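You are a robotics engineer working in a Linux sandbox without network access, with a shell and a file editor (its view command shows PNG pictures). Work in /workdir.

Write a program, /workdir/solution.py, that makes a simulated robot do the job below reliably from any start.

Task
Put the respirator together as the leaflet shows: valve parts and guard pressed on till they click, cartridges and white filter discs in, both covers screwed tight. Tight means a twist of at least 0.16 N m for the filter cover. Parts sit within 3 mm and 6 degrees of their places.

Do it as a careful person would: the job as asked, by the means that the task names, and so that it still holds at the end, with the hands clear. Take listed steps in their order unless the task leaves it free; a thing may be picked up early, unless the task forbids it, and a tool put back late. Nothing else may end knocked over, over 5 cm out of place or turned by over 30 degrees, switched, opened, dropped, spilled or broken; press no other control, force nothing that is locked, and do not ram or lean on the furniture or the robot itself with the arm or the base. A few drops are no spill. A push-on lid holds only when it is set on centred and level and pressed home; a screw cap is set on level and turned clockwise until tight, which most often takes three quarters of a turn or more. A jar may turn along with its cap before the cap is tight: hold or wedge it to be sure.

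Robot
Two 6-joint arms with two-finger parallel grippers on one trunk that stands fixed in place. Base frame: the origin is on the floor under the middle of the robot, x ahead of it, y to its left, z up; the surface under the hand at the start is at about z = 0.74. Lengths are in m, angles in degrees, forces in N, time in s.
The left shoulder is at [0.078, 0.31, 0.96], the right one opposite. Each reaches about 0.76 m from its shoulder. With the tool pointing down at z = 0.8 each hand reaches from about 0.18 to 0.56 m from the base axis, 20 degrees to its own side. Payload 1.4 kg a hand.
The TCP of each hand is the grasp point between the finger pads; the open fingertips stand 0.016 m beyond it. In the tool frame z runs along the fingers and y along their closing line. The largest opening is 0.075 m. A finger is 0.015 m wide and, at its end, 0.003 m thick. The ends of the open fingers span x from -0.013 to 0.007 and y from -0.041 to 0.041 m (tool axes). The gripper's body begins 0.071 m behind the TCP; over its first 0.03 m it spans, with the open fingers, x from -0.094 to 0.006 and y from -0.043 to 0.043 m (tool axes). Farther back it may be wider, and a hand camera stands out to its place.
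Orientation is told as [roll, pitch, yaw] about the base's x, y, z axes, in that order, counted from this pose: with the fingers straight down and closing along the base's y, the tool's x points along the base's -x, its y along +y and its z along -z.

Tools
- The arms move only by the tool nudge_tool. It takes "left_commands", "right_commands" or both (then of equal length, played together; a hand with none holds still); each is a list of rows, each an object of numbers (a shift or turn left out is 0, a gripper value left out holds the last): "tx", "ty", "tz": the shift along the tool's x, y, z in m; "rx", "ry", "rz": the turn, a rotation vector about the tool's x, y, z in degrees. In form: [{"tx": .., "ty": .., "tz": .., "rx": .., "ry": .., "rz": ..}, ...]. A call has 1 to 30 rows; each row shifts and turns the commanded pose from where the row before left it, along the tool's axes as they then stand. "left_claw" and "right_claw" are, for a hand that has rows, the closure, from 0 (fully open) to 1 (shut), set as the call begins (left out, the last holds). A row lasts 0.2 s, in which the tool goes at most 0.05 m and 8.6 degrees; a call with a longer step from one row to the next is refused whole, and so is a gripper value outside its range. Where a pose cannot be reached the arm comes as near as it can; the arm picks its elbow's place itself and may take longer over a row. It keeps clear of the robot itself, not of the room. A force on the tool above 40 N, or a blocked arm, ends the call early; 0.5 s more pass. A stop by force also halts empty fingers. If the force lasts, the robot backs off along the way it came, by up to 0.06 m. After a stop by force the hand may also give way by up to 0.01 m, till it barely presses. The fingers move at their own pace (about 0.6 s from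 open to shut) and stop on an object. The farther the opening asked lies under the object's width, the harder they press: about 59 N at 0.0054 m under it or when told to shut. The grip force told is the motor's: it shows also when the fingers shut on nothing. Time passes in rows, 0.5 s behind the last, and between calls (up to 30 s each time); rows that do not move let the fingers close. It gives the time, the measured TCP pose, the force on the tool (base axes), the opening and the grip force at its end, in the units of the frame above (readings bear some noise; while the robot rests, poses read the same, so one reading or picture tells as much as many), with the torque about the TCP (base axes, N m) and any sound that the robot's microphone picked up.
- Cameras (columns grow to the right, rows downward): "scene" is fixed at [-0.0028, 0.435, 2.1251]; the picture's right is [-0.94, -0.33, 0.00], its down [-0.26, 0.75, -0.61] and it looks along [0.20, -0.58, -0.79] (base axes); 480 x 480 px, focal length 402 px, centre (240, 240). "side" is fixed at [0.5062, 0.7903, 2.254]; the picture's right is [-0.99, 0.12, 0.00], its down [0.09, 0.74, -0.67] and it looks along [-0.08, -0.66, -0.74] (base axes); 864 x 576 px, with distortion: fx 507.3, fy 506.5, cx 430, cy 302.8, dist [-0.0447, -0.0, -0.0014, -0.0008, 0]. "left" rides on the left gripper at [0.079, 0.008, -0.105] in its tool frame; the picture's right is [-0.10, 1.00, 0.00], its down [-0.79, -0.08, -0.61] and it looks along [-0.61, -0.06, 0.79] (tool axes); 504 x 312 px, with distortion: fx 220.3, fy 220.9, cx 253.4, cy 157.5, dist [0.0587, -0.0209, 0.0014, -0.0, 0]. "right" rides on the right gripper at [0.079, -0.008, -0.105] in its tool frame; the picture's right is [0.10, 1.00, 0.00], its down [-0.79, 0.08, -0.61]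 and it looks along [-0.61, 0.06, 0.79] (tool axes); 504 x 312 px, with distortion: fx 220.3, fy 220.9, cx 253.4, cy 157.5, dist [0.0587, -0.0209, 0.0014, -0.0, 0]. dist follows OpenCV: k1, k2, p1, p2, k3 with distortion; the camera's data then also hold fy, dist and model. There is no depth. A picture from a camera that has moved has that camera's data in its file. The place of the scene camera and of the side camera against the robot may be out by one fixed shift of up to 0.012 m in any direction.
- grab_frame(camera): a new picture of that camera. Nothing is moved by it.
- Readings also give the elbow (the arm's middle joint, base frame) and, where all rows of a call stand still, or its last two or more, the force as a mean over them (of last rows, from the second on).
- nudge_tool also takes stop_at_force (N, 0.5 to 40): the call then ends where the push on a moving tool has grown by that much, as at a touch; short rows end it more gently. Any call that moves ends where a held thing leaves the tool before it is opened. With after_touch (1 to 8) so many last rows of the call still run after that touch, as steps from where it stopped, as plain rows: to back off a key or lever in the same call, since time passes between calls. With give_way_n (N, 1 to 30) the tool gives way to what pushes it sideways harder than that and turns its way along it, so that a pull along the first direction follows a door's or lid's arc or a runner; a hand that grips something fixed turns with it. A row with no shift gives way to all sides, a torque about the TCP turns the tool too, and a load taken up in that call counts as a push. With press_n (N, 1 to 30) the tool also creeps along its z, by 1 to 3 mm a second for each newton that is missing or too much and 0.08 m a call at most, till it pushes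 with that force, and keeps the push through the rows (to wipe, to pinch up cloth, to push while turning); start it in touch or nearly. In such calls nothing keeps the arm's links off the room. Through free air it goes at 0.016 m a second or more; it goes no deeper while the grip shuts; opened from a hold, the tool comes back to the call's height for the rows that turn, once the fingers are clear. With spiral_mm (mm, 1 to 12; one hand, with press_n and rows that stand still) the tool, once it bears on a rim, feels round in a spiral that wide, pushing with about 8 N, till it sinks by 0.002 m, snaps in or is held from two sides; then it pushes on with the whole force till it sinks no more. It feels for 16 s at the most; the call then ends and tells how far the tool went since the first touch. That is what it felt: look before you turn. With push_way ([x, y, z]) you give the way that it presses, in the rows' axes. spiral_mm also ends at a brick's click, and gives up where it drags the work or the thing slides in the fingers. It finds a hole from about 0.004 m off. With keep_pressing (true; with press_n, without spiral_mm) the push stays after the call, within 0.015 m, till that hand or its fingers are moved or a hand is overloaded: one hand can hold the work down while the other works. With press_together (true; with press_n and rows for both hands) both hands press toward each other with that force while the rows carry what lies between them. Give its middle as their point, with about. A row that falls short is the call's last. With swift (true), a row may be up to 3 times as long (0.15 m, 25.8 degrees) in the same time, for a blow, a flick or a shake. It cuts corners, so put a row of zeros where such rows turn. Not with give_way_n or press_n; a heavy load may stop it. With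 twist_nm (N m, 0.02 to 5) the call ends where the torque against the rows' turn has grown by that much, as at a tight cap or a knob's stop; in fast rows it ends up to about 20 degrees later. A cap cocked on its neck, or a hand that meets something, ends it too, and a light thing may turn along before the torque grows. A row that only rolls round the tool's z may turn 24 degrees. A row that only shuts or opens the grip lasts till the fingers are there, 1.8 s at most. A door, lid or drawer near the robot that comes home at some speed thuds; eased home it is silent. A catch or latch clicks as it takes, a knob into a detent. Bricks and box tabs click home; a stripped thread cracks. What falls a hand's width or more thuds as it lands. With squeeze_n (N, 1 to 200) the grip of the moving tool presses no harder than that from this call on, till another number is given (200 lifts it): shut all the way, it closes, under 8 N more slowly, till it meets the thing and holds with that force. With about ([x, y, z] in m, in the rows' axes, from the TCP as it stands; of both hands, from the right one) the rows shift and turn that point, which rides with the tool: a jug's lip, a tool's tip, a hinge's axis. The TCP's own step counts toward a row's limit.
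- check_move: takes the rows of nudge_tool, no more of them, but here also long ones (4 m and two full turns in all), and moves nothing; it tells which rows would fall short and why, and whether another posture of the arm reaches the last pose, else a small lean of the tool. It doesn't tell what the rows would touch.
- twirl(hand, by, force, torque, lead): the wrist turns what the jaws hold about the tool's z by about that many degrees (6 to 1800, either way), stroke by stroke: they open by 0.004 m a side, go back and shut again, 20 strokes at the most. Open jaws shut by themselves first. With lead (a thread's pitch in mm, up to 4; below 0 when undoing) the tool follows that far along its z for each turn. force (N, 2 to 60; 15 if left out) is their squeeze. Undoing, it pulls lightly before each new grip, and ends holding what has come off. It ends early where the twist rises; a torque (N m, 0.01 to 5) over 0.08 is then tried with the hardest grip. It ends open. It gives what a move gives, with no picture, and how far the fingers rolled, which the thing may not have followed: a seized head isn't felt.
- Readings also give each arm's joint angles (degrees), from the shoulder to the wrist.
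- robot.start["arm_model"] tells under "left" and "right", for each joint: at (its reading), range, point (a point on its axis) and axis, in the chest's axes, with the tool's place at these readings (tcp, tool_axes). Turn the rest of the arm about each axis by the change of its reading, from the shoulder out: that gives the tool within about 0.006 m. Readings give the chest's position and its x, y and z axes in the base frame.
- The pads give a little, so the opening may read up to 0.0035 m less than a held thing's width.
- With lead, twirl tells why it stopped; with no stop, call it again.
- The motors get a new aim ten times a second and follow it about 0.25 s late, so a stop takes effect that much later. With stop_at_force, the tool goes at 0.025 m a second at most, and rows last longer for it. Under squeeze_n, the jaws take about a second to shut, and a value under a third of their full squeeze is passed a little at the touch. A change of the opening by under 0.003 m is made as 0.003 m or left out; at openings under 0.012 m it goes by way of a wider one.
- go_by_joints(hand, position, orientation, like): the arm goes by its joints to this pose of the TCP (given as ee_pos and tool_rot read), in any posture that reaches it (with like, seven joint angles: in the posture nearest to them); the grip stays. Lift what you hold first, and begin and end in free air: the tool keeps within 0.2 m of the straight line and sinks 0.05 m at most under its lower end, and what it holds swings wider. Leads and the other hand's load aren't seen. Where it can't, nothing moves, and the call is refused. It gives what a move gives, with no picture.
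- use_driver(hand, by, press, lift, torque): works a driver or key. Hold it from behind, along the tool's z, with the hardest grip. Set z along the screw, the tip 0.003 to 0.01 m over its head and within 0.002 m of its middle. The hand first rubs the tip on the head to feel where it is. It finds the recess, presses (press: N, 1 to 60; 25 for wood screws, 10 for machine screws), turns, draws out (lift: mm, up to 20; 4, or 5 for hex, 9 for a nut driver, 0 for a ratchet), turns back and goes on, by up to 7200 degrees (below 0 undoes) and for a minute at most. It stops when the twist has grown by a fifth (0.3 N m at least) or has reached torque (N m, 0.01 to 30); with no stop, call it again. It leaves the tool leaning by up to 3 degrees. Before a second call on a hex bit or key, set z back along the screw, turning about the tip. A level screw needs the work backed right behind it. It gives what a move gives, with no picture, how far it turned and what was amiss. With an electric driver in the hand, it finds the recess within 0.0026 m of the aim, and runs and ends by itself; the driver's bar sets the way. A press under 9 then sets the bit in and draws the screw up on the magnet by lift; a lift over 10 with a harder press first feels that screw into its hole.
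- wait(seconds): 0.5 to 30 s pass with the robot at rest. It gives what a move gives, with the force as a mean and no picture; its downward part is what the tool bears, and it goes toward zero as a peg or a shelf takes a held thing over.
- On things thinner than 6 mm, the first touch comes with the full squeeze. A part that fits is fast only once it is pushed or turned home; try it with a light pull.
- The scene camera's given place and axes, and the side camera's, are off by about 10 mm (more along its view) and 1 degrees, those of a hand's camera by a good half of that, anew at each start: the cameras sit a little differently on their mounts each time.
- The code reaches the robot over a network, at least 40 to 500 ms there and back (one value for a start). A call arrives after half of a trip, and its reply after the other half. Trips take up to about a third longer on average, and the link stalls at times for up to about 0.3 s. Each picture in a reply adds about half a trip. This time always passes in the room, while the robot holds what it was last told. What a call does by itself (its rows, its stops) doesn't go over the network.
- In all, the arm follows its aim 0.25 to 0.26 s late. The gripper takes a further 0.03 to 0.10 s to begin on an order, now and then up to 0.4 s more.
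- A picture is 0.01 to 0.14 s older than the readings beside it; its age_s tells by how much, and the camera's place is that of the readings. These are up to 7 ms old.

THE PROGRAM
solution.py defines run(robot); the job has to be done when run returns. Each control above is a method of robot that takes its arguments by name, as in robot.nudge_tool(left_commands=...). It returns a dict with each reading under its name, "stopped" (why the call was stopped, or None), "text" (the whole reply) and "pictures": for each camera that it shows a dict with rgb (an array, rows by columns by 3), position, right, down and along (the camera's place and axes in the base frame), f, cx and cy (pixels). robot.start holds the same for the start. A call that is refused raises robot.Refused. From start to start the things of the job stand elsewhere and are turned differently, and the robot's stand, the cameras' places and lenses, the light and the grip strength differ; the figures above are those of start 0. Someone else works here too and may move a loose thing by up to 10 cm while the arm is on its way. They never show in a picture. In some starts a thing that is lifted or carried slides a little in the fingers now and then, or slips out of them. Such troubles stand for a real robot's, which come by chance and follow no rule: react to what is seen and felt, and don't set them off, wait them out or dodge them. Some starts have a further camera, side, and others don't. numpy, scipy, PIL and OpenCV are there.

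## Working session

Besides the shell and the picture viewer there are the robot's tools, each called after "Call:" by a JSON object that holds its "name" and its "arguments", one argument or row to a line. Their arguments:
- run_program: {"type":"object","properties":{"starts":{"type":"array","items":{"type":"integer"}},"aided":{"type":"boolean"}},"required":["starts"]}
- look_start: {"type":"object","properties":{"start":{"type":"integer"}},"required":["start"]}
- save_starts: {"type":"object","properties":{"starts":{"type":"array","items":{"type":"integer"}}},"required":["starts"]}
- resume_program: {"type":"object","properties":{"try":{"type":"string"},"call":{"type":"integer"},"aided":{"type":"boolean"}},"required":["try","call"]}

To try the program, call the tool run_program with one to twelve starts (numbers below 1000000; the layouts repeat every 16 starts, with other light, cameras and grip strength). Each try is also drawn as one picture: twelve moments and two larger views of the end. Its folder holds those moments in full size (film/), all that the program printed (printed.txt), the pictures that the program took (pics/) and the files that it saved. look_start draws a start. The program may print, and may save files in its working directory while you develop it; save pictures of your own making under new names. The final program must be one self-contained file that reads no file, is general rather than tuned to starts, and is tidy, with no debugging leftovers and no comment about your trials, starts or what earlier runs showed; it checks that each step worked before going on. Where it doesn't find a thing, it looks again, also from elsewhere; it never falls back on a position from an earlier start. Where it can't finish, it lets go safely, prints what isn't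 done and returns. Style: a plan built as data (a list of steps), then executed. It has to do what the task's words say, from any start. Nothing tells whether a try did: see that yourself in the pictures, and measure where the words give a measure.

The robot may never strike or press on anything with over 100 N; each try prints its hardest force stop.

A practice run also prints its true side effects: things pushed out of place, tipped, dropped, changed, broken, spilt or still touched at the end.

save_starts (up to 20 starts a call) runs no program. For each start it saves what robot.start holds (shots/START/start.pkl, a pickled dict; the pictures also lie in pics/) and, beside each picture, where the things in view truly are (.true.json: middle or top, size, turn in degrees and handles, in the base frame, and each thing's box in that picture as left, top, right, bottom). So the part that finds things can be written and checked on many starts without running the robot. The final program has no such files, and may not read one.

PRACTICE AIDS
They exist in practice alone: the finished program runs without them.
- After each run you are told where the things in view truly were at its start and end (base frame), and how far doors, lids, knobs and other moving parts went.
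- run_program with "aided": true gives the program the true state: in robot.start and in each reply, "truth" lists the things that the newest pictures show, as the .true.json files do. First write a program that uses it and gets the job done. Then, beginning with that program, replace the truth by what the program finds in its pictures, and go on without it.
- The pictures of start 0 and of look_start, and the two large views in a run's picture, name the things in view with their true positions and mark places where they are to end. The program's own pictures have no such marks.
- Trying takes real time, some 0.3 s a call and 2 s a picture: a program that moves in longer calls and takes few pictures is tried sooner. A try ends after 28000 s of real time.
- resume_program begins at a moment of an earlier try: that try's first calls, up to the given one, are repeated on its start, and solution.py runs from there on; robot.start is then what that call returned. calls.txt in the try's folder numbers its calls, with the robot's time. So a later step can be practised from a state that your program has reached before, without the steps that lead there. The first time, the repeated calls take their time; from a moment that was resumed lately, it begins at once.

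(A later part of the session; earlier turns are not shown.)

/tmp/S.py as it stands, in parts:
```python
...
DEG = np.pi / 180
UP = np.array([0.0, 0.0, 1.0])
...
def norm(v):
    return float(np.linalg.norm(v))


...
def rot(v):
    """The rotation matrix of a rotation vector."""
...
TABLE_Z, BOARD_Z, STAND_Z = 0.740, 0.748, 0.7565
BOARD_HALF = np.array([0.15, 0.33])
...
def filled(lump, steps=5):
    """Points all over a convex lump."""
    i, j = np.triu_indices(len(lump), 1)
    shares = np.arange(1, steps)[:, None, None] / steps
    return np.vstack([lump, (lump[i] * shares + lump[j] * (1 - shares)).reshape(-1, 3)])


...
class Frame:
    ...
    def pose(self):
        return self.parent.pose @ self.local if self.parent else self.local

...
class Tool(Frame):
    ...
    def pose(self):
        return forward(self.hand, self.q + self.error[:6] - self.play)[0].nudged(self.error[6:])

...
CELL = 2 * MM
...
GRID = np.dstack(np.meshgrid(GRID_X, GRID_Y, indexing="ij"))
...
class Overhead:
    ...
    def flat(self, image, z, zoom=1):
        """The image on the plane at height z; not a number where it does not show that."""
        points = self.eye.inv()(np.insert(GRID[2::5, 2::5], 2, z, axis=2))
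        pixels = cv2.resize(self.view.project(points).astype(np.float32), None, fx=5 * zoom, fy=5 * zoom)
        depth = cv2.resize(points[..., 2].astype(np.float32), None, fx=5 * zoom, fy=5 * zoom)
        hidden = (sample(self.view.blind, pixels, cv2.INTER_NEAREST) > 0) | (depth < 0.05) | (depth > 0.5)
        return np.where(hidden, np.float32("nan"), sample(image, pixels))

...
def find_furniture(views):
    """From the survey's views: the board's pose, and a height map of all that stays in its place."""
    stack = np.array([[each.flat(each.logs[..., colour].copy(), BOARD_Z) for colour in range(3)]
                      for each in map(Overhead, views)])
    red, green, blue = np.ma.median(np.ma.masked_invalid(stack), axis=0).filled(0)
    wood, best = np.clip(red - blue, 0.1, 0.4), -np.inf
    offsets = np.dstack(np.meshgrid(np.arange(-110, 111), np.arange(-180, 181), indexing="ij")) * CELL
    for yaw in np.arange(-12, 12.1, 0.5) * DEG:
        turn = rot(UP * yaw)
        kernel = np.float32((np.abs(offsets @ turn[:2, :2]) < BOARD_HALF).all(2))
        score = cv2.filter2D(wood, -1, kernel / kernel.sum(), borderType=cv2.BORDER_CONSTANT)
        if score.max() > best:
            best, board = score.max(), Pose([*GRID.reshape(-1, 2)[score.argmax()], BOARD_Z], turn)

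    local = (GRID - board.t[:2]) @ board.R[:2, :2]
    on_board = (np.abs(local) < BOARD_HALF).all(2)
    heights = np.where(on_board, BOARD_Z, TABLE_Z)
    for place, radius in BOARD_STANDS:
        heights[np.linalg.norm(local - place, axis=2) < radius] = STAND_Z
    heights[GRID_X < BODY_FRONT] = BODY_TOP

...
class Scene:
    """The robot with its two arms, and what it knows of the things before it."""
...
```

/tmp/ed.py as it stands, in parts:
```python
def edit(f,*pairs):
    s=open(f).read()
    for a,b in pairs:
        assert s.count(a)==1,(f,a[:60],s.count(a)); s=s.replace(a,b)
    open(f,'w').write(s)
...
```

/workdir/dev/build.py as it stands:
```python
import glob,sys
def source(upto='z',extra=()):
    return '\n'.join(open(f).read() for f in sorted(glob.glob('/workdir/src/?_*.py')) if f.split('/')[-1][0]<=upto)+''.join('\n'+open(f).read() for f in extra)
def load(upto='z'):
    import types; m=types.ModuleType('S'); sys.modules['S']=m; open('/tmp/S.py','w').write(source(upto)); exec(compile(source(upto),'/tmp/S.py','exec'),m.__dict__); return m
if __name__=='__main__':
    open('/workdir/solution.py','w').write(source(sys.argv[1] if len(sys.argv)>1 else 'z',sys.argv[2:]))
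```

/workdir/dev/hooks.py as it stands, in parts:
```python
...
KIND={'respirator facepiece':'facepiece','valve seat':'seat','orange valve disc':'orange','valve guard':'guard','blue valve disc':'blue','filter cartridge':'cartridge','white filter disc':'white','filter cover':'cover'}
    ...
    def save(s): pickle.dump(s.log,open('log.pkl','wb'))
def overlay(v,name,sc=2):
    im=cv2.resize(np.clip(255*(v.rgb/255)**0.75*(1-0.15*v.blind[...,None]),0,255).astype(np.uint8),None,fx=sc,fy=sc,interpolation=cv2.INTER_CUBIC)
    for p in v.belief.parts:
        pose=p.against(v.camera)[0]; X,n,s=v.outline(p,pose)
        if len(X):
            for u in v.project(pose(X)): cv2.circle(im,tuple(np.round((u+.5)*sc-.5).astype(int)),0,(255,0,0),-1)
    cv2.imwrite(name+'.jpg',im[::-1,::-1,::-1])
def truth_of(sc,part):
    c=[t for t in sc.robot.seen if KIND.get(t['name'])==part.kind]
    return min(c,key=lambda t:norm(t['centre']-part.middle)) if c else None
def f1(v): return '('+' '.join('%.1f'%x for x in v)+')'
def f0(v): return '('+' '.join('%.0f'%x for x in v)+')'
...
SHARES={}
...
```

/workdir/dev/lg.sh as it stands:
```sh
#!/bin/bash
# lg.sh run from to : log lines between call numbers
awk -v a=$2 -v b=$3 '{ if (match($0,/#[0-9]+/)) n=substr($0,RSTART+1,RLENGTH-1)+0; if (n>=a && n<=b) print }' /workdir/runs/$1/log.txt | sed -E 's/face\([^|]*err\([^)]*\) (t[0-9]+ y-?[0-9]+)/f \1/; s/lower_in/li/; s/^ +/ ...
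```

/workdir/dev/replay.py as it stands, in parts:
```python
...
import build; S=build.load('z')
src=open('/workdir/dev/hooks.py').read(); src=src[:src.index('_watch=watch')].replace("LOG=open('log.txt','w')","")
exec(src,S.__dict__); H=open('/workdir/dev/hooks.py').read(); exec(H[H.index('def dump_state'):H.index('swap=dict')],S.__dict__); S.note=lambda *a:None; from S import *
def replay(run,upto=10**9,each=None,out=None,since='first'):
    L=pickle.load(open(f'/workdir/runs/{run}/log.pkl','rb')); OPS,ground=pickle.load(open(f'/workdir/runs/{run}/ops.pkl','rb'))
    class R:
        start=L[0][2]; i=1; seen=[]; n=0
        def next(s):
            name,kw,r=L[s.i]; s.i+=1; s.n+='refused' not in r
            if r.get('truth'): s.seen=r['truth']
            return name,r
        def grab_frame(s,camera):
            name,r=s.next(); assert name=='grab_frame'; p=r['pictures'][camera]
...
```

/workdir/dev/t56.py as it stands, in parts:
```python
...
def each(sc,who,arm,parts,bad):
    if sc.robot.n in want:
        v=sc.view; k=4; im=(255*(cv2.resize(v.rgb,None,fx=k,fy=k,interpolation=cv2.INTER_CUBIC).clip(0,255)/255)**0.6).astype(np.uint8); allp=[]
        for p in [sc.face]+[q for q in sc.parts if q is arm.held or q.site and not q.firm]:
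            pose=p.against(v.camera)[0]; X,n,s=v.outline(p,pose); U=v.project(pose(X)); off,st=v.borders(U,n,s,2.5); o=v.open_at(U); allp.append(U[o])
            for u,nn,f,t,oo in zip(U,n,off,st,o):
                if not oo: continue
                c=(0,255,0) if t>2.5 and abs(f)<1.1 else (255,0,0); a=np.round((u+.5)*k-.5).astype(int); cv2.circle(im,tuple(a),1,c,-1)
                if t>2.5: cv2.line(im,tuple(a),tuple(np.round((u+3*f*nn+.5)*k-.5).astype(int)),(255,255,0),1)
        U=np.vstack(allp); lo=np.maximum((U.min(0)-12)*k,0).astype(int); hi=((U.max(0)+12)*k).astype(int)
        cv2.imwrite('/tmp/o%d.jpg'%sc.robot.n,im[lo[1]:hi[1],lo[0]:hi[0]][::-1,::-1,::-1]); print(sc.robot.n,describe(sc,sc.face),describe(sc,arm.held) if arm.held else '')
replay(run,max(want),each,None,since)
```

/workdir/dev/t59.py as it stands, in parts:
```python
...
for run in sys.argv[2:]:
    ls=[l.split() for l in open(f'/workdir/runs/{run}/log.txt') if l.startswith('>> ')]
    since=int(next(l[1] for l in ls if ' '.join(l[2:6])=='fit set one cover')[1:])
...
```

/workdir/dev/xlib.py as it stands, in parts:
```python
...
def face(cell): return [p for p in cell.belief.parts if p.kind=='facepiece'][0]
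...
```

```bash
cd /workdir; bash dev/lg.sh 044_start43 1160 1280 230 | grep -vE 'trim|line_up|sink' | sed -E 's/ \| cove on[^|]*(y[0-9]+ s[-0-9,!]*)/ |\1/'; bash dev/lg.sh 044_start43 880 968 200 | grep -E 'sweep|>>|stopp|relax'
```

```text
 #1160 come_round F(-0.8 -0.4 1.3) Tz 0.02 moved(0.4 0.2 0.0) yaw -0 w68.7 g7
 #1163 sweep F(3.6 2.1 1.9) Tz 0.10 moved(-2.5 0.0 -1.3) yaw -96 w68.3 g28
 #1164 relax F(-1.7 -0.9 -0.5) Tz -0.03 moved(-0.1 -0.1 0.1) yaw -0
 #1165 steady F(0.9 0.2 0.3) Tz -0.06 moved(2.7 -0.2 -0.4) yaw 0 w64.8 g6
>> #1172 stroke right lean 4 96 deg, turned 714 fork 76 t=1237 real=1826
 #1173 sweep F(-0.5 -0.2 -0.4) Tz -0.07 moved(-0.5 -2.9 1.4) yaw 95 w75.0 g0
#1175 stroke:1804 r cove on(-0.3 -0.3 69.9) t0.3 true(0.1 -0.4 69.5) t0 y86 s91 |y155 s93 F(4 2 0) w75.0
#1178 take_aim:1515 r cove on(-0.3 -0.3 69.8) t0.3 true(0.1 -0.4 69.5) t0 y86 s88 |y155 s90 F(-2 -1 0) w75.0
#1181 take_aim:1515 r cove on(-0.3 -0.3 69.7) t0.3 true(0.1 -0.4 69.5) t0 y86 s91 |y155 s88 F(2 -0 0) w75.0
#1189 come_round:1531 r cove on(-0.3 -0.3 69.7) t0.3 true(0.1 -0.4 69.5) t0 y86 s75 |y155 s98 F(-4 -2 0) w75.0
 #1190 come_round F(-2.8 -1.4 0.4) Tz 0.01 moved(0.2 0.1 -1.3) yaw -0 w68.3 g6
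 #1193 sweep F(2.5 1.7 2.7) Tz 0.20 moved(-4.5 0.9 -1.2) yaw -94 w67.9 g27
 #1194 relax F(1.6 0.2 -0.2) Tz 0.05 moved(-0.1 -0.1 0.5) yaw -0
 #1195 steady F(-0.5 0.6 0.8) Tz 0.05 moved(-4.0 0.8 -1.8) yaw -0 w0.0 g0
>> #1202 stroke right lean 4 96 deg, turned 808 fork 76 t=1276 real=1895
 #1203 sweep F(-4.4 -2.5 -0.8) Tz 0.00 moved(0.2 -3.7 0.9) yaw 94 w75.0 g0
#1205 stroke:1804 r cove on(-0.3 -0.3 69.6) t0.3 true(0.5 0.5 69.5) t0 y21 s88 |y155 s15!,16! F(4 2 0) w75.0
#1207 take_aim:1515 r cove on(-0.3 -0.3 69.6) t0.3 true(0.5 0.5 69.5) t0 y21 s85 |y155 s17!,12! F(-0 0 2) w75.0
#1211 take_aim:1515 r cove on(-0.3 -0.3 69.6) t0.3 true(0.5 0.5 69.5) t0 y21 s89 |y155 s17!,19! F(-1 0 0) w75.0
#1218 take_aim:1515 r cove on(-0.3 -0.3 69.6) t0.3 true(0.5 0.5 69.5) t0 y21 s89 |y155 s13!,18! F(0 1 1) w75.0
#1225 come_round:1531 r cove on(-0.3 -0.3 69.6) t0.3 true(0.5 0.5 69.5) t0 y21 s74 |y155 s15!,18! F(-2 -2 0) w75.0
 #1226 come_round F(-2.9 -1.6 1.4) Tz 0.00 moved(-0.1 -0.1 -0.1) yaw 0 w69.0 g7
 #1229 sweep F(5.2 1.6 0.9) Tz 0.16 moved(16.5 3.8 -0.3) yaw -96 w68.5 g27
 #1230 relax F(-2.0 -0.8 -0.9) Tz -0.01 moved(2.0 0.4 -0.0) yaw -0
 #1231 steady F(0.5 -0.0 0.1) Tz 0.04 moved(-2.0 0.5 -1.0) yaw 0 w0.0 g0
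>> #1238 stroke right lean 4 96 deg, turned 904 fork 76 t=1321 real=1950
 #1239 sweep F(-2.5 -1.6 -0.6) Tz -0.02 moved(1.4 -2.0 -0.7) yaw 96 w75.0 g0
#1241 stroke:1804 r cove on(-0.3 -0.3 69.6) t0.3 true(-0.3 0.3 69.5) t0 y15 s87 |y15 s9!,8! F(5 2 0) w75.0
#1244 take_aim:1515 r cove on(-0.3 -0.3 69.5) t0.3 true(-0.3 0.3 69.5) t0 y15 s82 |y15 s10!,10! F(-2 -2 0) w75.0
#1246 take_aim:1515 r cove on(-0.3 -0.3 69.5) t0.3 true(-0.3 0.3 69.5) t0 y15 s83 |y15 s10!,10! F(2 1 -1) w75.0
#1258 come_round:1531 r cove on(-0.3 -0.3 69.5) t0.3 true(-0.3 0.3 69.5) t0 y15 s78 |y15 s0!,0! F(-0 -1 0) w75.0
 #1259 come_round F(-2.1 -1.4 0.7) Tz -0.06 moved(-0.2 -0.3 -0.9) yaw -0 w68.8 g7
 #1262 sweep F(4.3 -1.8 9.2) Tz 0.24 moved(-0.2 -24.0 8.6) yaw -94 w68.4 g29
 #1263 relax F(1.5 -1.2 0.1) Tz 0.01 moved(0.0 -1.7 0.4) yaw -0
 #1264 steady F(-1.1 0.4 0.3) Tz 0.05 moved(-2.1 0.8 -1.6) yaw -0 w0.0 g18
>> #1271 stroke right lean 4 96 deg, turned 999 fork 76 t=1365 real=2012
 #1272 sweep F(-2.4 -1.6 -0.4) Tz -0.02 moved(0.4 -8.7 -7.5) yaw 95 w75.0 g0
#1274 stroke:1804 r cove on(-0.3 -0.3 69.6) t0.3 true(0.2 -0.4 69.5) t0 y16 s2!,2!,3! |y16 s7!,7! F(4 1 -0) w75.0
!! #1274 stroke: the filter cover has moved
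!! #1274 tighten: the filter cover has moved
>> #1274 recover  t=1370 real=2015
>> #1279 tighten  t=1381 real=2021
>> #886 stroke left lean 12 162 deg, turned 690 fork 76 t=900 real=1234
 #887 sweep F(-3.1 2.7 -0.7) Tz -0.08 moved(-2.2 -5.4 4.3) yaw 162 w75.0 g0
 #907 nudge_tool {'stopped': 'stopped in row 9 (left hand): the torque grew by the amount asked; the commanded pose is now the measured one', 'stopped in row 9 (left hand)': 'the torque grew by the am
 #907 sweep F(-1.7 3.0 -1.2) Tz -0.17 moved(11.3 -0.2 -0.4) yaw -45 w67.9 g27
 #908 relax F(-1.9 3.6 -1.5) Tz -0.02 moved(0.1 0.0 0.1) yaw -0
 #909 sweep F(4.9 -4.0 0.0) Tz 0.57 moved(18.9 -8.8 -0.6) yaw -26 w67.9 g27
 #910 relax F(2.1 -1.3 -0.7) Tz 0.09 moved(2.6 -0.2 0.3) yaw 1
>> #919 stroke left lean 12 162 deg, turned 761 fork 76 t=948 real=1330
 #920 sweep F(-7.3 6.8 -1.6) Tz -0.01 moved(-0.4 -9.7 3.0) yaw 71 w75.0 g0
 #951 nudge_tool {'stopped': 'stopped in row 3 (left hand): the torque grew by the amount asked; the commanded pose is now the measured one', 'stopped in row 3 (left hand)': 'the torque grew by the am
 #951 sweep F(-4.9 6.0 -1.9) Tz -0.06 moved(0.3 0.9 -0.0) yaw -2 w68.3 g27
 #952 relax F(-6.1 6.5 -3.3) Tz 0.01 moved(0.3 -0.3 0.1) yaw -0
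 #953 nudge_tool {'stopped': 'stopped in row 13 (left hand): the torque grew by the amount asked; the commanded pose is now the measured one', 'stopped in row 13 (left hand)': 'the torque grew by the 
 #953 sweep F(-2.3 3.9 0.0) Tz 0.00 moved(6.7 1.3 -1.0) yaw -19 w67.9 g26
 #954 relax F(-4.6 4.5 -3.2) Tz 0.04 moved(-0.0 -0.2 0.4) yaw -0
 #968 relax F(0.4 -0.3 0.3) Tz 0.01 moved(2.0 -0.2 0.4) yaw -0
```

```bash
cd /workdir; bash dev/lg.sh 044_start42 358 443 200 | grep -vE 'trim|line_up|sink' | head -40; cd dev; cat > t61.py <<'EOF'
"""board estimate against truth"""
from replay import *
import glob
for d in sorted(glob.glob('/workdir/runs/039_start*')+glob.glob('/workdir/runs/044_start*')):
    g=pickle.load(open(d+'/ops.pkl','rb'))[1]; L=pickle.load(open(d+'/log.pkl','rb')); T=L[0][2]['truth']
    b=[t for t in T if 'board' in t['name']][0]; f=[t for t in T if 'facep' in t['name']][0]
    st=pickle.load(open(d+'/states.pkl','rb')); k=[k for k in st if k!='first'][0]; fe=[x for x in st[k]['fr'] if x.get('kind')=='facepiece'][0]['local'][1]
    P=GRID[(g>=np.float32(BOARD_Z))&(g<0.76)&(GRID[...,0]>0.172)].astype(np.float32)
    n,lab=cv2.connectedComponents(np.uint8((g==np.float32(BOARD_Z))|(g==np.float32(STAND_Z)))); P=GRID[lab==np.bincount(lab.ravel())[1:].argmax()+1].astype(np.float32)
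    (cx,cy),(w,h),a=cv2.minAreaRect(P); a=(a+45)%90-45
    shift=fe[:2]-f['centre'][:2]
    print(d[-11:],'true',f0(np.array(b['centre'][:2])*1000),(b['yaw']+45)%90-45,'est-true',f0((np.array([cx,cy])-b['centre'][:2])*1000),'%.1f'%a,'face err',f0(shift*1000),'size %.0f %.0f'%(w*1000,h*1000))
EOF
OMP_NUM_THREADS=1 python3 t61.py
```

```text
#358 leave_on:1729 r f t0 y-27 s89 | guar on(0.4 0.3 49.7) t1.1 true(-0.5 -0.2 50.0) t0 s91 F(-5 -5 -2) w48.8
>> #358 fit press a blue disc onto the pin in one cup t=584 real=579
>> #361 take left facepiece lean 10 turn 35 cost 0.4 t=592 real=584
#363 take:1547 l f t0 y-27 s72 F(-6 3 -1) w75.0
#365 take:1550 l f t0 y-27 s71 F(5 -2 0) w75.0
#367 take:1550 l f t0 y-27 s73 F(-1 0 1) w75.0
#369 take_aim:1515 l f t0 y-27 s73 F(-1 1 1) w75.0
#384 come_round:1531 l f t0 y-27 s80 F(-2 1 1) w75.0
 #385 come_round F(-2.7 1.0 1.0) Tz 0.03 moved(-0.0 -0.5 -0.1) yaw -0 w62.7 g54
#386 take:1555 l f t0 y-27 s81 F(-3 1 1) w62.7
#388 take:1557 l f t1 y-27 s80 F(-1 1 -4) w62.7
>> #388 put_down (365 15 822) t=624 real=615
#390 put_down:1573 l f t1 y-68 s80 F(-3 3 -2) w62.7
#392 put_down:1575 l f t1 y-68 s82 F(2 -0 2) w62.5
 #414 relax F(-1.3 1.5 -0.4) Tz 0.01 moved(0.3 -0.1 1.2) yaw 0
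#417 put_down:1582 l f t12 y-72 s47!,43!,52! F(-1 1 -2) w74.7
>> #418 take left blue lean 18 turn -29 cost 6.8 t=657 real=702
#420 take:1547 l blue(355 95 756) t1 err(-2 -10 2) t0 s100 F(4 -3 2) w26.8
#422 take:1550 l blue(355 95 756) t1 err(-2 -10 2) t0 s100 F(0 -1 2) w26.8
#424 take:1550 l blue(355 95 756) t1 err(-2 -10 2) t0 s100 F(-1 -0 2) w26.8
#425 take_aim:1515 l blue(355 95 756) t1 err(-2 -10 2) t0 s100 F(-1 -0 2) w26.8
#427 take_aim:1515 l blue(355 95 756) t1 err(-2 -10 2) t0 s100 F(-3 1 1) w26.8
 #431 go_by_joints {'heard': 'pop'}
#436 come_round:1531 l blue(355 95 756) t1 err(-2 -10 2) t0 s92 F(-3 2 4) w26.8
 #437 come_round F(-2.6 2.9 5.7) Tz -0.08 moved(-1.7 0.8 0.7) yaw -0 w11.8 g6
#438 take:1555 l blue(353 94 756) t2 err(-3 -13 0) t0 s97 F(-3 3 6) w11.8
#440 take:1557 l blue(354 96 811) t1 err(-2 -11 1) t0 s100 F(-1 0 -2) w11.8
>> #440 li second cup in hand(0.9 -0.2 22.0)(-18 -0 -54) t=685 real=745
#443 li:1638 l f t12 y-75 s35!,29!,40! | blue on(-0.9 2.3 137.3) t0.6 true(0.2 4.6 134.0) t1 s100 F(-4 4 -1) w11.8
!! #443 li: the facepiece has moved
!! #443 fit: the facepiece has moved
>> #443 recover  t=690 real=753
>> #443 fit press a blue disc onto the pin in one cup t=690 real=753
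039_start17 true (423 -150) 2.0 est-true (-3 6) 3.0 face err (-1 7) size 300 660
039_start20 true (474 11) 0.0 est-true (-15 -6) 0.0 face err (-11 -7) size 658 298
039_start24 true (420 -100) 0.0 est-true (-20 -7) 0.0 face err (-17 -5) size 658 296
039_start25 true (383 -93) 1.0 est-true (-5 7) 2.5 face err (-3 8) size 300 660
039_start26 true (504 -46) 2.0 est-true (-12 -13) 0.0 face err (-8 -17) size 658 296
039_start27 true (407 -97) -4.0 est-true (3 7) -3.0 face err (5 7) size 660 300
039_start28 true (520 -50) 0.0 est-true (-2 -4) -0.5 face err (0 -6) size 660 300
039_start29 true (445 15) 1.0 est-true (-10 5) 0.0 face err (-7 1) size 656 298
039_start30 true (426 -44) -3.0 est-true (2 -4) -4.0 face err (5 -6) size 660 300
039_start31 true (522 -95) -1.0 est-true (2 4) 0.0 face err (6 4) size 658 296
044_start33 true (423 -150) 2.0 est-true (-1 6) 3.0 face err (0 7) size 300 660
044_start36 true (474 11) 0.0 est-true (-15 -6) 0.0 face err (-12 -5) size 658 298
044_start40 true (420 -100) 0.0 est-true (-22 -7) 0.0 face err (-18 -6) size 658 296
044_start41 true (383 -93) 1.0 est-true (-5 9) 3.0 face err (-2 10) size 300 660
044_start42 true (504 -46) 2.0 est-true (-140 -14) -1.5 face err (-7 -19) size 660 300
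044_start43 true (407 -97) -4.0 est-true (3 7) -3.0 face err (5 7) size 660 300
044_start44 true (520 -50) 0.0 est-true (-8 -16) -1.5 face err (2 -9) size 660 300
044_start45 true (445 15) 1.0 est-true (-10 5) 0.0 face err (-5 3) size 656 298
044_start46 true (426 -44) -3.0 est-true (4 -6) -4.0 face err (6 -6) size 660 300
044_start47 true (522 -95) -1.0 est-true (2 3) -1.0 face err (6 2) size 660 300
```

```bash
cd /workdir/dev; cat > t62.py <<'EOF'
"""caches the mosaics of the first survey"""
from replay import *
import S,glob
for run in sys.argv[1:]:
    views=[]; _l=Scene.look
    def look(sc,arm,search=False):
        r=_l(sc,arm,search)
        if search and len(views)<12: views.append(sc.view)
        return r
    Scene.look=look
    L=open(f'/workdir/runs/{run}/log.txt').read().split('\n'); n=int([l for l in L if ' search ' in l][11].split()[0][1:])
    sc=replay(run,n); Scene.look=_l
    stack=np.array([[e.flat(e.logs[...,c].copy(),BOARD_Z) for c in range(3)] for e in map(Overhead,views)])
    T=pickle.load(open(f'/workdir/runs/{run}/log.pkl','rb'))[0][2]['truth']; f=[t for t in T if 'facep' in t['name']][0]
    pickle.dump((np.ma.median(np.ma.masked_invalid(stack),axis=0),T,sc.face.pose.t[:2]-f['centre'][:2],[(p.kind,p.pose.t) for p in sc.belief.parts]),open(f'/tmp/mos_{run}.pkl','wb'))
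EOF
export OMP_NUM_THREADS=1; python3 t62.py 039_start{17,20,24,25,26,27,28,29,30,31} & python3 t62.py 044_start{33,36,40,41,42,43,44,45,46,47}; wait
python3 - <<'EOF'
import pickle,numpy as np,cv2,glob
ims=[]
for f in sorted(glob.glob('/tmp/mos_*.pkl')):
    m=pickle.load(open(f,'rb'))[0].filled(0); im=np.clip(np.exp(m)-10,0,255).transpose(1,2,0)[::-1,::-1,::-1].astype(np.uint8); im=cv2.resize(im,None,fx=.55,fy=.55,interpolation=cv2.INTER_AREA); cv2.putText(im,f[-6:-4],(3,14),0,.5,(0,0,255),2); ims.append(im)
cv2.imwrite('/tmp/m.jpg',np.vstack([np.hstack(ims[i:i+4]) for i in range(0,20,4)]))
EOF
```

```text
(no output)
```

View /tmp/m.jpg

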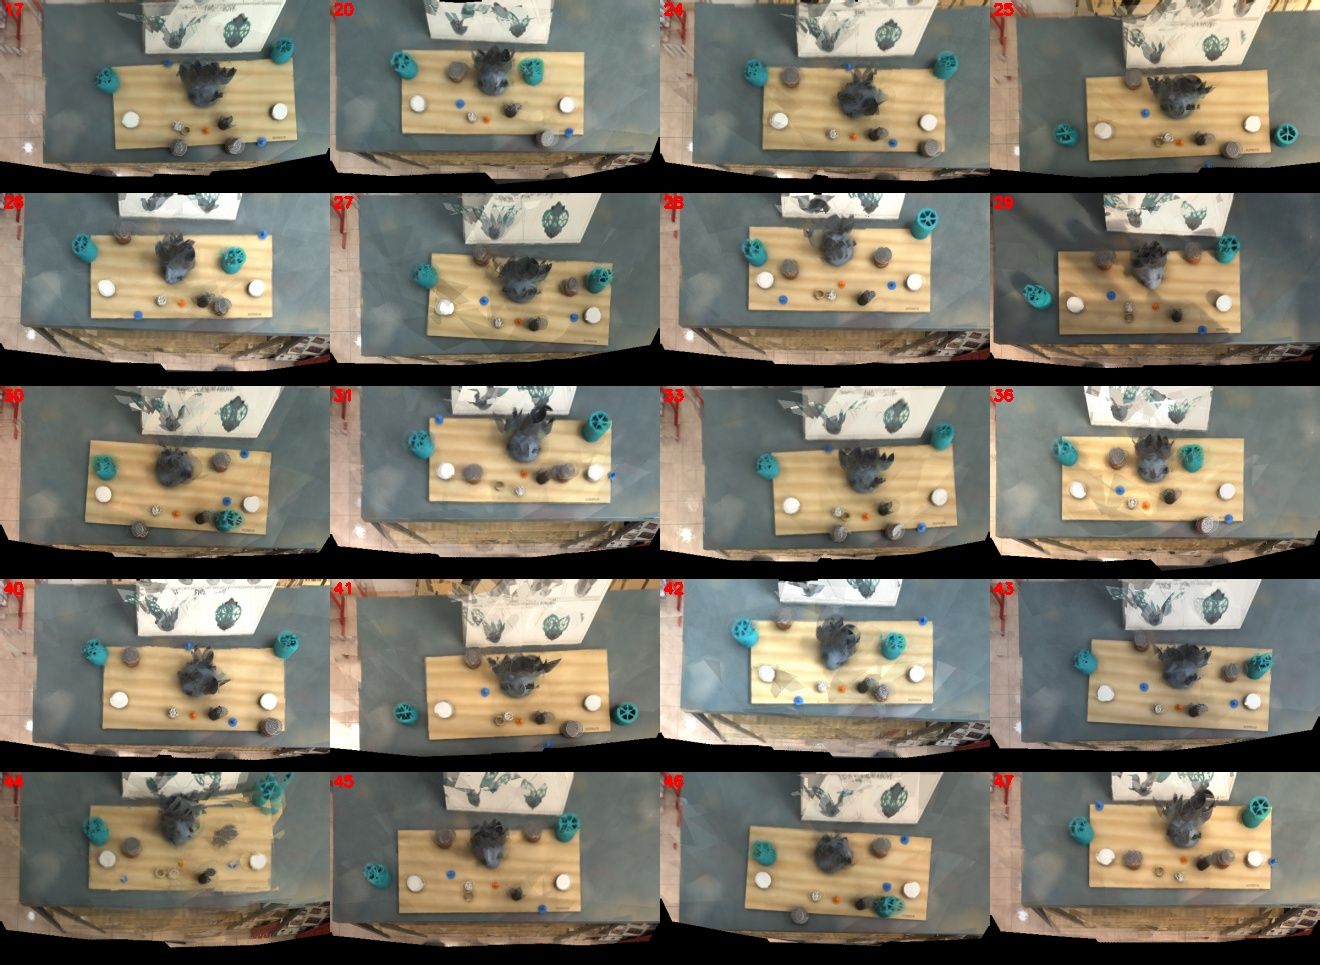

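```bash
cd /workdir; python3 - <<'EOF'
import sys; sys.path.insert(0,'dev')
from ed import *
edit('src/e_find.py',('''    red, green, blue = np.ma.median(np.ma.masked_invalid(stack), axis=0).filled(0)
    wood, best = np.clip(red - blue, 0.1, 0.4), -np.inf
    offsets = np.dstack(np.meshgrid(np.arange(-110, 111), np.arange(-180, 181), indexing="ij")) * CELL
    for yaw in np.arange(-12, 12.1, 0.5) * DEG:
        turn = rot(UP * yaw)
        kernel = np.float32((np.abs(offsets @ turn[:2, :2]) < BOARD_HALF).all(2))
        score = cv2.filter2D(wood, -1, kernel / kernel.sum(), borderType=cv2.BORDER_CONSTANT)
''','''    red, green, blue = np.ma.median(np.ma.masked_invalid(stack), axis=0).filled(0)
    wood, best = np.clip(red - blue, *np.percentile((red - blue)[red > 0], [25, 85])), -np.inf
    offsets = np.dstack(np.meshgrid(np.arange(-125, 126), np.arange(-195, 196), indexing="ij")) * CELL
    for yaw in np.arange(-12, 12.1, 0.5) * DEG:
        turn = rot(UP * yaw)
        beyond = (np.abs(offsets @ turn[:2, :2]) - BOARD_HALF).max(2)
        kernel = np.float32(np.where(beyond < 0, 1 + 3 * (beyond > -0.02), -4 * (beyond < 0.02)))
        score = cv2.filter2D(wood - np.median(wood), -1, kernel, borderType=cv2.BORDER_CONSTANT)
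'''))
EOF
cat dev/ed.py; cat > dev/t63.py <<'EOF'
from replay import *
import S,glob
class FakeO:
    def __init__(s,m): s.logs=np.array([0,1,2.]).reshape(1,1,3); s.m=m
    def flat(s,c,z): return s.m[int(c[0,0])].filled(np.nan)
S.Overhead=FakeO; ims=[]
for f in sorted(glob.glob('/tmp/mos_*.pkl')):
    m,T,shift,parts=pickle.load(open(f,'rb')); b=[t for t in T if 'board' in t['name']][0]; board,g=S.find_furniture([m])
    print(f[-6:-4],'err',f0((board.t[:2]-b['centre'][:2]-shift)*1000),'%.1f'%(yaw(board.R)-((b['yaw']+45)%90-45)),len(parts),end=' | ')
    im=np.clip(np.exp(m.filled(0))-10,0,255).transpose(1,2,0).astype(np.uint8).copy(); im[cv2.Canny(np.uint8(g>0.7405)*255,50,50)>0]=(255,0,0); ims.append(cv2.resize(im[::-1,::-1,::-1],None,fx=.55,fy=.55,interpolation=cv2.INTER_AREA))
cv2.imwrite('/tmp/m.jpg',np.vstack([np.hstack(ims[i:i+4]) for i in range(0,20,4)]))
EOF
cd dev; OMP_NUM_THREADS=1 python3 t63.py; grep search ../runs/044_start42/log.txt | head -45 | awk 'NR%3==0' | cut -c1-130
```

```text
def edit(f,*pairs):
    s=open(f).read()
    for a,b in pairs:
        assert s.count(a)==1,(f,a[:60],s.count(a)); s=s.replace(a,b)
    open(f,'w').write(s)
def between(f,a,b):
    s=open(f).read(); i=s.index(a); return s[i:s.index(b,i)]
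17 err (-0 -1) 1.0 12 | 20 err (-1 1) -0.5 11 | 24 err (-2 -0) -1.0 12 | 25 err (-1 0) 1.5 11 | 26 err (-3 3) -1.5 12 | 27 err (-2 0) 1.0 12 | 28 err (-3 3) -0.5 12 | 29 err (-3 4) -0.5 11 | 30 err (-2 2) -1.0 12 | 31 err (-4 -0) 0.5 12 | 33 err (-1 -1) 1.0 12 | 36 err (-2 2) -0.5 12 | 40 err (-4 -0) -1.0 12 | 41 err (-3 -1) 2.0 12 | 42 err (-5 2) -1.5 11 | 43 err (-2 0) 1.0 12 | 44 err (32 6) -1.0 11 | 45 err (-4 2) -0.5 12 | 46 err (-2 2) -1.0 12 | 47 err (-4 1) 0.5 12 | #9 search l fa0/0 co1/0 co1/0 ca0/0 ca0/0 wh1/0 wh0/0 bl3/0 bl0/0 or3/0 gu0/0 se3/0
#15 search l fa2/0 co2/0 co4/0 ca0/0 ca0/0 wh3/0 wh0/0 bl4/0 bl0/0 or4/0 gu0/0 se5/0
#22 search r fa3/0 co5/0 co7/0 ca1/0 ca0/0 wh6/0 wh3/0 bl7/0 bl1/0 or7/0 gu2/0 se7/0
#29 search r fa6/0 co8/0 co8/0 ca2/0 ca0/0 wh7/0 wh4/0 bl7/0 bl3/0 or8/0 gu3/0 se8/0
#37 search r fa9/0 co10/0 co9/0 ca3/0 ca0/0 wh8/0 wh5/0 bl7/0 bl4/0 or9/0 gu4/0 se8/0
#44 search l fa11/0 co13/0 co11/0 ca5/0 ca0/0 wh10/0 wh7/0 bl9/0 bl7/0 or11/0 gu6/0 se10/0
#53 search r fa13/0 co14/0 co14/0 ca7/0 ca0/0 wh13/0 wh9/0 bl12/0 bl8/0 or13/0 gu8/0 se11/0
#60 search l fa15/0 co17/0 co17/0 ca8/0 ca0/0 wh15/0 wh10/0 bl14/0 bl10/0 or16/0 gu11/0 se13/0
#67 search r fa16/0 co20/0 co18/0 ca10/0 ca0/0 wh16/0 wh12/0 bl15/0 bl11/0 or16/0 gu13/0 se14/0
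#75 search r fa19/0 co23/0 co20/0 ca12/0 ca0/0 wh17/0 wh14/0 bl16/0 bl13/0 or18/0 gu15/0 se16/0
#82 search l fa21/0 co26/0 co22/0 ca14/0 ca0/0 wh20/0 wh15/0 bl18/0 bl16/0 or20/0 gu17/0 se18/0
#88 search l fa22/0 co26/0 co25/0 ca14/0 ca0/0 wh22/0 wh15/0 bl19/0 bl16/0 or20/0 gu17/0 se19/0
#96 search l fa25/0 co27/0 co26/0 ca14/0 ca0/0 wh24/0 wh16/0 bl20/0 bl17/0 or20/0 gu17/0 se20/0
#104 search l fa28/0 co30/0 co28/0 ca16/0 ca0/0 wh26/0 wh18/0 bl21/0 bl19/0 or22/0 gu19/0 se23/0
#113 search r fa29/0 co32/0 co30/0 ca19/0 ca0/0 wh28/0 wh20/0 bl24/0 bl19/0 or23/0 gu22/0 se26/0
```

View /tmp/m.jpg

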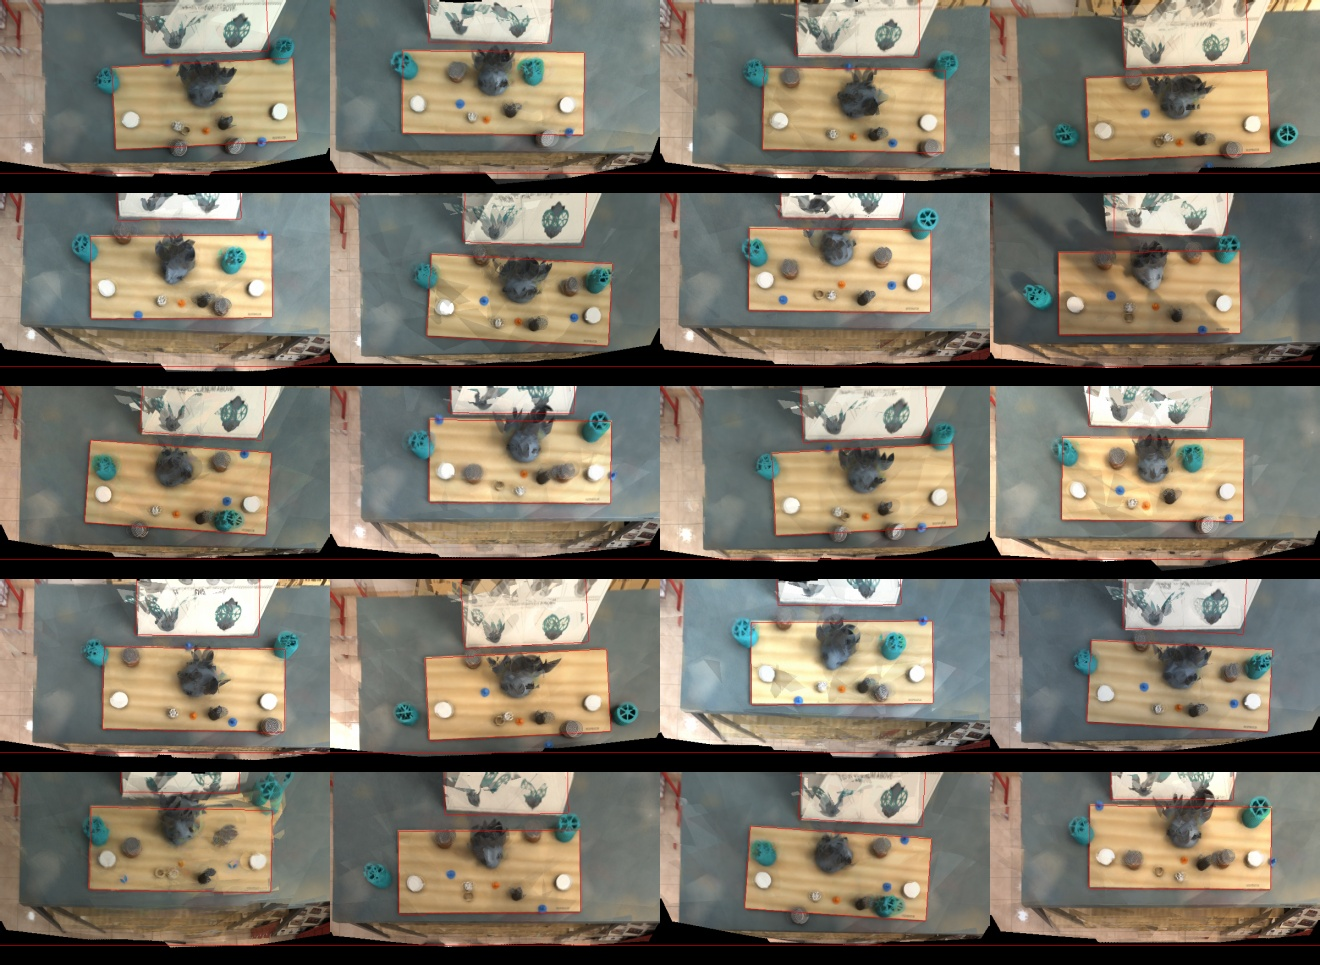

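```bash
cd /workdir/dev; cat > t64.py <<'EOF'
"""t64.py run upto: errors of the parts after each look of the survey"""
from replay import *
H=open('/workdir/dev/hooks.py').read(); exec(H[H.index('def overlay'):H.index('def truth_of')])
run=sys.argv[1]; _l=Scene.look; want=list(map(int,sys.argv[3:]))
def look(sc,arm,search=False):
    SHARES.clear(); r=_l(sc,arm,search); s=''
    T=sc.robot.start['truth']
    for p in sc.belief.parts:
        t=min([t for t in T if KIND.get(t['name'])==p.kind],key=lambda t:norm(t['centre']-p.middle),default=None)
        if r[p] is not None and t: s+=' %s%s%s'%(p.kind[:2],f0((p.middle-t['centre'])*1000),'' if r[p] else '!')
    print(sc.robot.n,arm.hand[0],f1(arm.tool.error[:6]/DEG),s)
    if sc.robot.n in want: overlay(sc.view,'/tmp/o%d'%sc.robot.n,1.4)
    return r
Scene.look=look
replay(run,int(sys.argv[2]))
EOF
export OMP_NUM_THREADS=1; python3 t64.py 044_start44 45 | cut -c1-220;  python3 t64.py 044_start42 16 11 13 15| cut -c1-220
```

```text
5 l (-0.1 -0.3 -0.1 0.4 -0.3 0.2)  wh(-6 -5 -1) or(-7 -6 -2) se(-6 -6 -1)
7 l (-0.1 -1.1 -0.0 0.8 -0.1 -0.0)  wh(-6 -5 -1) bl(-0 4 -2) bl(-6 -1 -2)
9 l (0.4 1.0 -1.3 -0.2 0.1 0.8)  co(7 -4 -4) wh(5 -4 0) wh(3 -11 -2) bl(4 -4 -1) bl(3 -7 -3) or(3 -5 -1) se(3 -5 -0)
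11 l (0.4 0.5 -0.3 -1.4 0.4 0.9)  fa(6 -3 0) co(9 -3 -1) co(12 -11 -3) ca(9 -3 -3) wh(8 -3 1) bl(8 -7 -4) or(8 -4 -2) se(8 -4 -2)
13 l (0.4 0.5 -0.4 -1.1 0.2 0.9)  fa(4 -4 0) co(8 -4 -2) ca(8 -4 -2) wh(8 -4 0)
15 l (0.4 0.5 -0.3 -1.3 0.2 0.9)  fa(4 -5 0) co(8 -5 -2) ca(8 -5 -2) wh(8 -5 0) bl(7 -4 -2)
18 r (-2.2 -5.6 0.1 3.1 0.5 -6.7)  co(11 12 -2)! ca(14 10 -3)! wh(11 9 -0) wh(18 20 10) bl(12 8 -2)! bl(12 27 0) se(-30 30 6)
20 r (-4.5 -3.4 -1.1 4.5 -0.6 -8.6)  co(9 8 -1)! wh(10 6 1)! bl(-14 20 1) or(10 8 1) gu(15 -4 5)
22 r (-6.4 -0.9 -2.0 4.2 -1.3 -9.1)  fa(2 -5 -0)! co(8 -5 -1) co(58 -15 -3) ca(13 -15 2) wh(9 -5 -1) wh(-6 10 10)! bl(9 -23 2) bl(51 -37 -2) or(33 -29 -1) gu(12 -10 1)! se(24 -32 8)
24 r (-6.4 -0.8 -1.9 3.9 -1.3 -9.2)  fa(2 -5 -0)! co(-8 -41 -5) co(59 -13 -3)! ca(1 -50 5) wh(-7 -52 2) bl(10 -23 2)! bl(51 -36 -2)! or(27 -55 0) se(25 -32 8)!
26 r (-6.6 -0.9 -0.3 2.2 -1.7 -9.0)  fa(-29 -48 0) co(10 -42 1) ca(-6 -49 -4) wh(-10 11 10)! or(25 -53 -1)!
28 r (-6.3 -1.8 1.4 1.0 -1.5 -8.5)  fa(-36 -14 0) ca(-17 -17 -1) wh(-4 -27 -2) bl(-14 -26 -1) or(-32 -25 -1) gu(-26 -32 2)
31 l (0.9 0.7 -0.5 -1.2 0.3 0.7)  fa(-35 -13 0)! ca(2 -46 1)! wh(-6 -49 0)! bl(14 -15 -11) or(2 -9 -2) se(4 -9 -2)
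33 l (1.0 0.9 -1.0 -1.1 0.1 0.4)  co(17 -16 -6) co(9 -38 -2) ca(-17 -16 -1)! wh(13 -16 -1) bl(14 -16 -8) bl(3 -27 -2) or(10 -24 -6) gu(-24 -29 2)! se(9 -21 -5)
35 l (0.9 0.7 -0.4 -1.6 0.2 0.4)  co(14 -16 -3) co(7 -35 -1) wh(13 -14 -2) wh(-2 -23 3) bl(12 -13 -7) bl(2 -24 -3) or(7 -20 -5) gu(-18 -27 2)! se(7 -17 -4)
37 l (1.2 0.6 -0.3 -1.5 0.3 0.7)  co(12 -16 -2) co(6 -34 -2) ca(10 -16 -3) wh(11 -14 -1) or(6 -19 -4) se(6 -17 -3)
40 l (1.2 0.4 -0.1 -1.4 0.3 0.9)  co(10 -14 -2) wh(9 -13 0)
42 l (1.1 0.3 0.2 -1.6 0.2 0.9)  co(10 -13 -3) ca(8 -13 -3)! wh(9 -12 -1) bl(8 -12 -5)
45 r (-4.7 -0.9 0.2 1.8 -1.1 -6.1)  wh(-9 4 -0) bl(2 -21 -3)! or(-26 16 -1) gu(-18 -24 2)! se(-34 9 6)
5 l (-0.2 -0.5 -0.1 0.4 -0.1 0.8)  bl(-3 -7 -0) or(-1 -9 -0) se(3 -11 -5)
7 l (0.2 0.7 -1.3 -0.6 0.8 0.3)  bl(7 -4 -2) or(5 -5 -2) se(7 -5 -2)
9 l (-0.0 -0.1 -0.6 -0.9 0.9 0.8)  co(15 -9 -5) co(9 1 -1) wh(11 1 -1) bl(8 -2 -0) or(10 -4 -2) se(10 -2 -0)
11 l (0.1 0.3 -0.7 -1.2 1.3 1.1)  fa(12 2 0) co(19 -7 -7) co(10 2 2) or(13 -2 -4) se(13 -0 -2)
13 l (0.1 0.0 -0.3 -1.3 1.3 1.1)  fa(11 3 0)! co(9 3 1) wh(10 2 2)
15 l (0.2 0.1 -0.4 -1.2 1.2 1.0)  fa(9 2 0) co(9 2 1) wh(10 1 3) bl(9 0 -1) se(11 -0 -2)
```

```bash
cd /workdir/dev; export OMP_NUM_THREADS=1; python3 t64.py 044_start44 130 18 20 | grep ' r ' | cut -c1-200 | tail -12; python3 - <<'EOF'
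import pickle,numpy as np,cv2
st=pickle.load(open('/workdir/runs/044_start44/states.pkl','rb'))
for k in st:
    print(k,[np.degrees(f['error'][:6]).round(1).tolist() for f in st[k]['fr'] if 'error' in f])
L=pickle.load(open('/workdir/runs/044_start44/log.pkl','rb'))
for name,kw,r in L[15:21]: print(name,[len(v) for k,v in kw.items() if 'commands' in k],list(kw),r.get('time'),r.get('right_ee_pos'),[p.get('age_s') for p in r.get('pictures',{}).values()])
cv2.imwrite('/tmp/m.jpg',np.hstack([cv2.imread('/tmp/o18.jpg'),cv2.imread('/tmp/o20.jpg')]))
EOF
```

```text
28 r (-6.3 -1.8 1.4 1.0 -1.5 -8.5)  fa(-36 -14 0) ca(-17 -17 -1) wh(-4 -27 -2) bl(-14 -26 -1) or(-32 -25 -1) gu(-26 -32 2)
45 r (-4.7 -0.9 0.2 1.8 -1.1 -6.1)  wh(-9 4 -0) bl(2 -21 -3)! or(-26 16 -1) gu(-18 -24 2)! se(-34 9 6)
47 r (-4.6 -0.9 0.2 1.7 -1.1 -6.1)  co(-29 16 -0) wh(-26 11 1) bl(-22 5 -1) gu(-18 -24 2)! se(-34 9 5)!
49 r (-4.6 -0.8 0.2 1.7 -1.0 -6.0)  co(-17 -2 -1) co(32 -6 -6) ca(-8 -11 0) wh(-15 -8 -0) wh(31 -27 -2) bl(-13 -19 1) bl(20 -23 1) or(6 -20 -1) gu(-18 -23 2)! se(1 -25 4)
51 r (-4.6 -0.8 0.6 1.1 -1.2 -6.0)  fa(-3 -30 0) co(-16 -1 -1)! co(32 -28 -1) ca(-13 -31 -8) ca(15 -34 0) or(6 -19 -1)!
53 r (-4.6 -0.9 0.6 1.2 -1.2 -6.0)  fa(-3 -30 0)! co(-8 -31 1) ca(-18 -34 -9) wh(28 -23 -3)!
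55 r (-4.6 -0.9 0.7 1.1 -1.2 -6.0)  ca(-22 -14 1) wh(-12 -23 -2) bl(-21 -22 0)
69 r (-4.0 -0.7 0.7 1.0 -0.7 -3.6)  fa(-18 -13 0) ca(-8 -14 -1) wh(-6 -20 0) bl(-5 -18 -4) or(-16 -17 -1) gu(-13 -21 0) se(-1 -12 -1)!
77 r (-3.1 -0.2 0.2 0.8 -0.3 -1.7)  fa(8 -16 1) co(6 -11 -2) co(17 -17 -3) ca(4 -18 4) ca(14 -18 -2) wh(6 -10 -1) bl(7 -8 -7) or(10 -17 -1)
79 r (-2.4 -0.1 -0.0 1.2 0.0 -0.6)  fa(5 -13 0) co(6 -9 -1) co(13 -15 -4) ca(5 -12 1) ca(6 -13 2) wh(5 -9 0) wh(11 -18 0) bl(6 -7 -5) bl(9 -15 -0) or(7 -13 -1) gu(7 -15 0) se(6 -14 2)
81 r (-2.1 0.0 -0.3 1.3 0.1 -0.0)  fa(3 -12 0) co(10 -15 -4) ca(3 -14 -0) wh(8 -17 0)!
87 r (-1.9 -0.1 -0.0 1.2 0.2 0.6)  co(6 -8 -1) ca(2 -12 -2) wh(5 -8 1) wh(5 -14 1) bl(5 -7 -2) or(4 -10 -1) gu(4 -11 -0) se(4 -10 0)
first [[0.0, 0.0, 0.0, 0.0, 0.0, 0.0], [0.0, 0.0, 0.0, 0.0, 0.0, 0.0]]
90 [[0.8, 0.5, -0.4, -1.1, 0.2, 0.8], [-1.6, 0.1, -0.2, 1.2, 0.3, 0.9]]
197 [[0.6, 0.7, -0.7, -0.9, 0.2, 0.6], [-1.2, 0.3, -0.3, 1.0, 0.7, 1.9]]
204 [[0.6, 0.7, -0.7, -0.9, 0.2, 0.6], [-1.1, 0.3, -0.3, 1.0, 0.7, 2.1]]
256 [[0.5, 0.9, -0.9, -0.7, 0.2, 0.7], [-0.9, 0.5, -0.4, 1.0, 0.8, 2.3]]
313 [[0.5, 0.9, -0.9, -0.7, 0.3, 0.6], [-0.9, 0.5, -0.5, 0.9, 0.9, 2.6]]
386 [[0.5, 0.9, -0.8, -0.8, 0.3, 0.6], [-0.9, 0.5, -0.4, 0.9, 0.9, 2.6]]
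494 [[0.6, 0.9, -0.8, -0.8, 0.3, 0.6], [-0.8, 0.4, -0.2, 0.7, 1.0, 2.9]]
553 [[0.6, 0.8, -0.7, -0.9, 0.3, 0.7], [-0.8, 0.4, -0.2, 0.7, 1.1, 3.0]]
610 [[0.6, 0.8, -0.7, -0.8, 0.3, 0.7], [-0.8, 0.4, -0.1, 0.7, 1.1, 3.0]]
667 [[0.6, 0.8, -0.7, -0.8, 0.3, 0.7], [-0.7, 0.4, -0.1, 0.7, 1.1, 3.0]]
710 [[0.6, 0.8, -0.7, -0.8, 0.3, 0.7], [-0.7, 0.4, -0.1, 0.7, 1.1, 3.1]]
751 [[0.6, 0.8, -0.7, -0.8, 0.3, 0.8], [-0.7, 0.4, -0.1, 0.7, 1.1, 3.1]]
861 [[0.7, 0.7, -0.6, -0.8, 0.3, 0.8], [-0.7, 0.4, -0.2, 0.8, 1.1, 3.1]]
888 [[0.7, 0.7, -0.6, -0.8, 0.3, 0.8], [-0.7, 0.4, -0.2, 0.8, 1.1, 3.1]]
972 [[0.6, 0.8, -0.8, -0.7, 0.3, 0.7], [-0.7, 0.4, -0.2, 0.8, 1.1, 3.1]]
1069 [[0.6, 0.8, -0.8, -0.7, 0.3, 0.7], [-0.7, 0.5, -0.3, 0.8, 1.0, 3.1]]
1148 [[0.6, 0.8, -0.8, -0.7, 0.3, 0.7], [-0.7, 0.4, -0.2, 0.8, 1.0, 3.1]]
grab_frame [] ['camera'] None None [0.041]
nudge_tool [11] ['left_commands'] 26.0 [0.2399, -0.4196, 0.9807] []
nudge_tool [9] ['right_commands', 'right_claw'] 28.4 [0.2406, -0.301, 0.9405] []
grab_frame [] ['camera'] None None [0.02]
nudge_tool [13] ['right_commands', 'right_claw'] 32.0 [0.2408, -0.0779, 0.9223] []
grab_frame [] ['camera'] None None [0.017]
```

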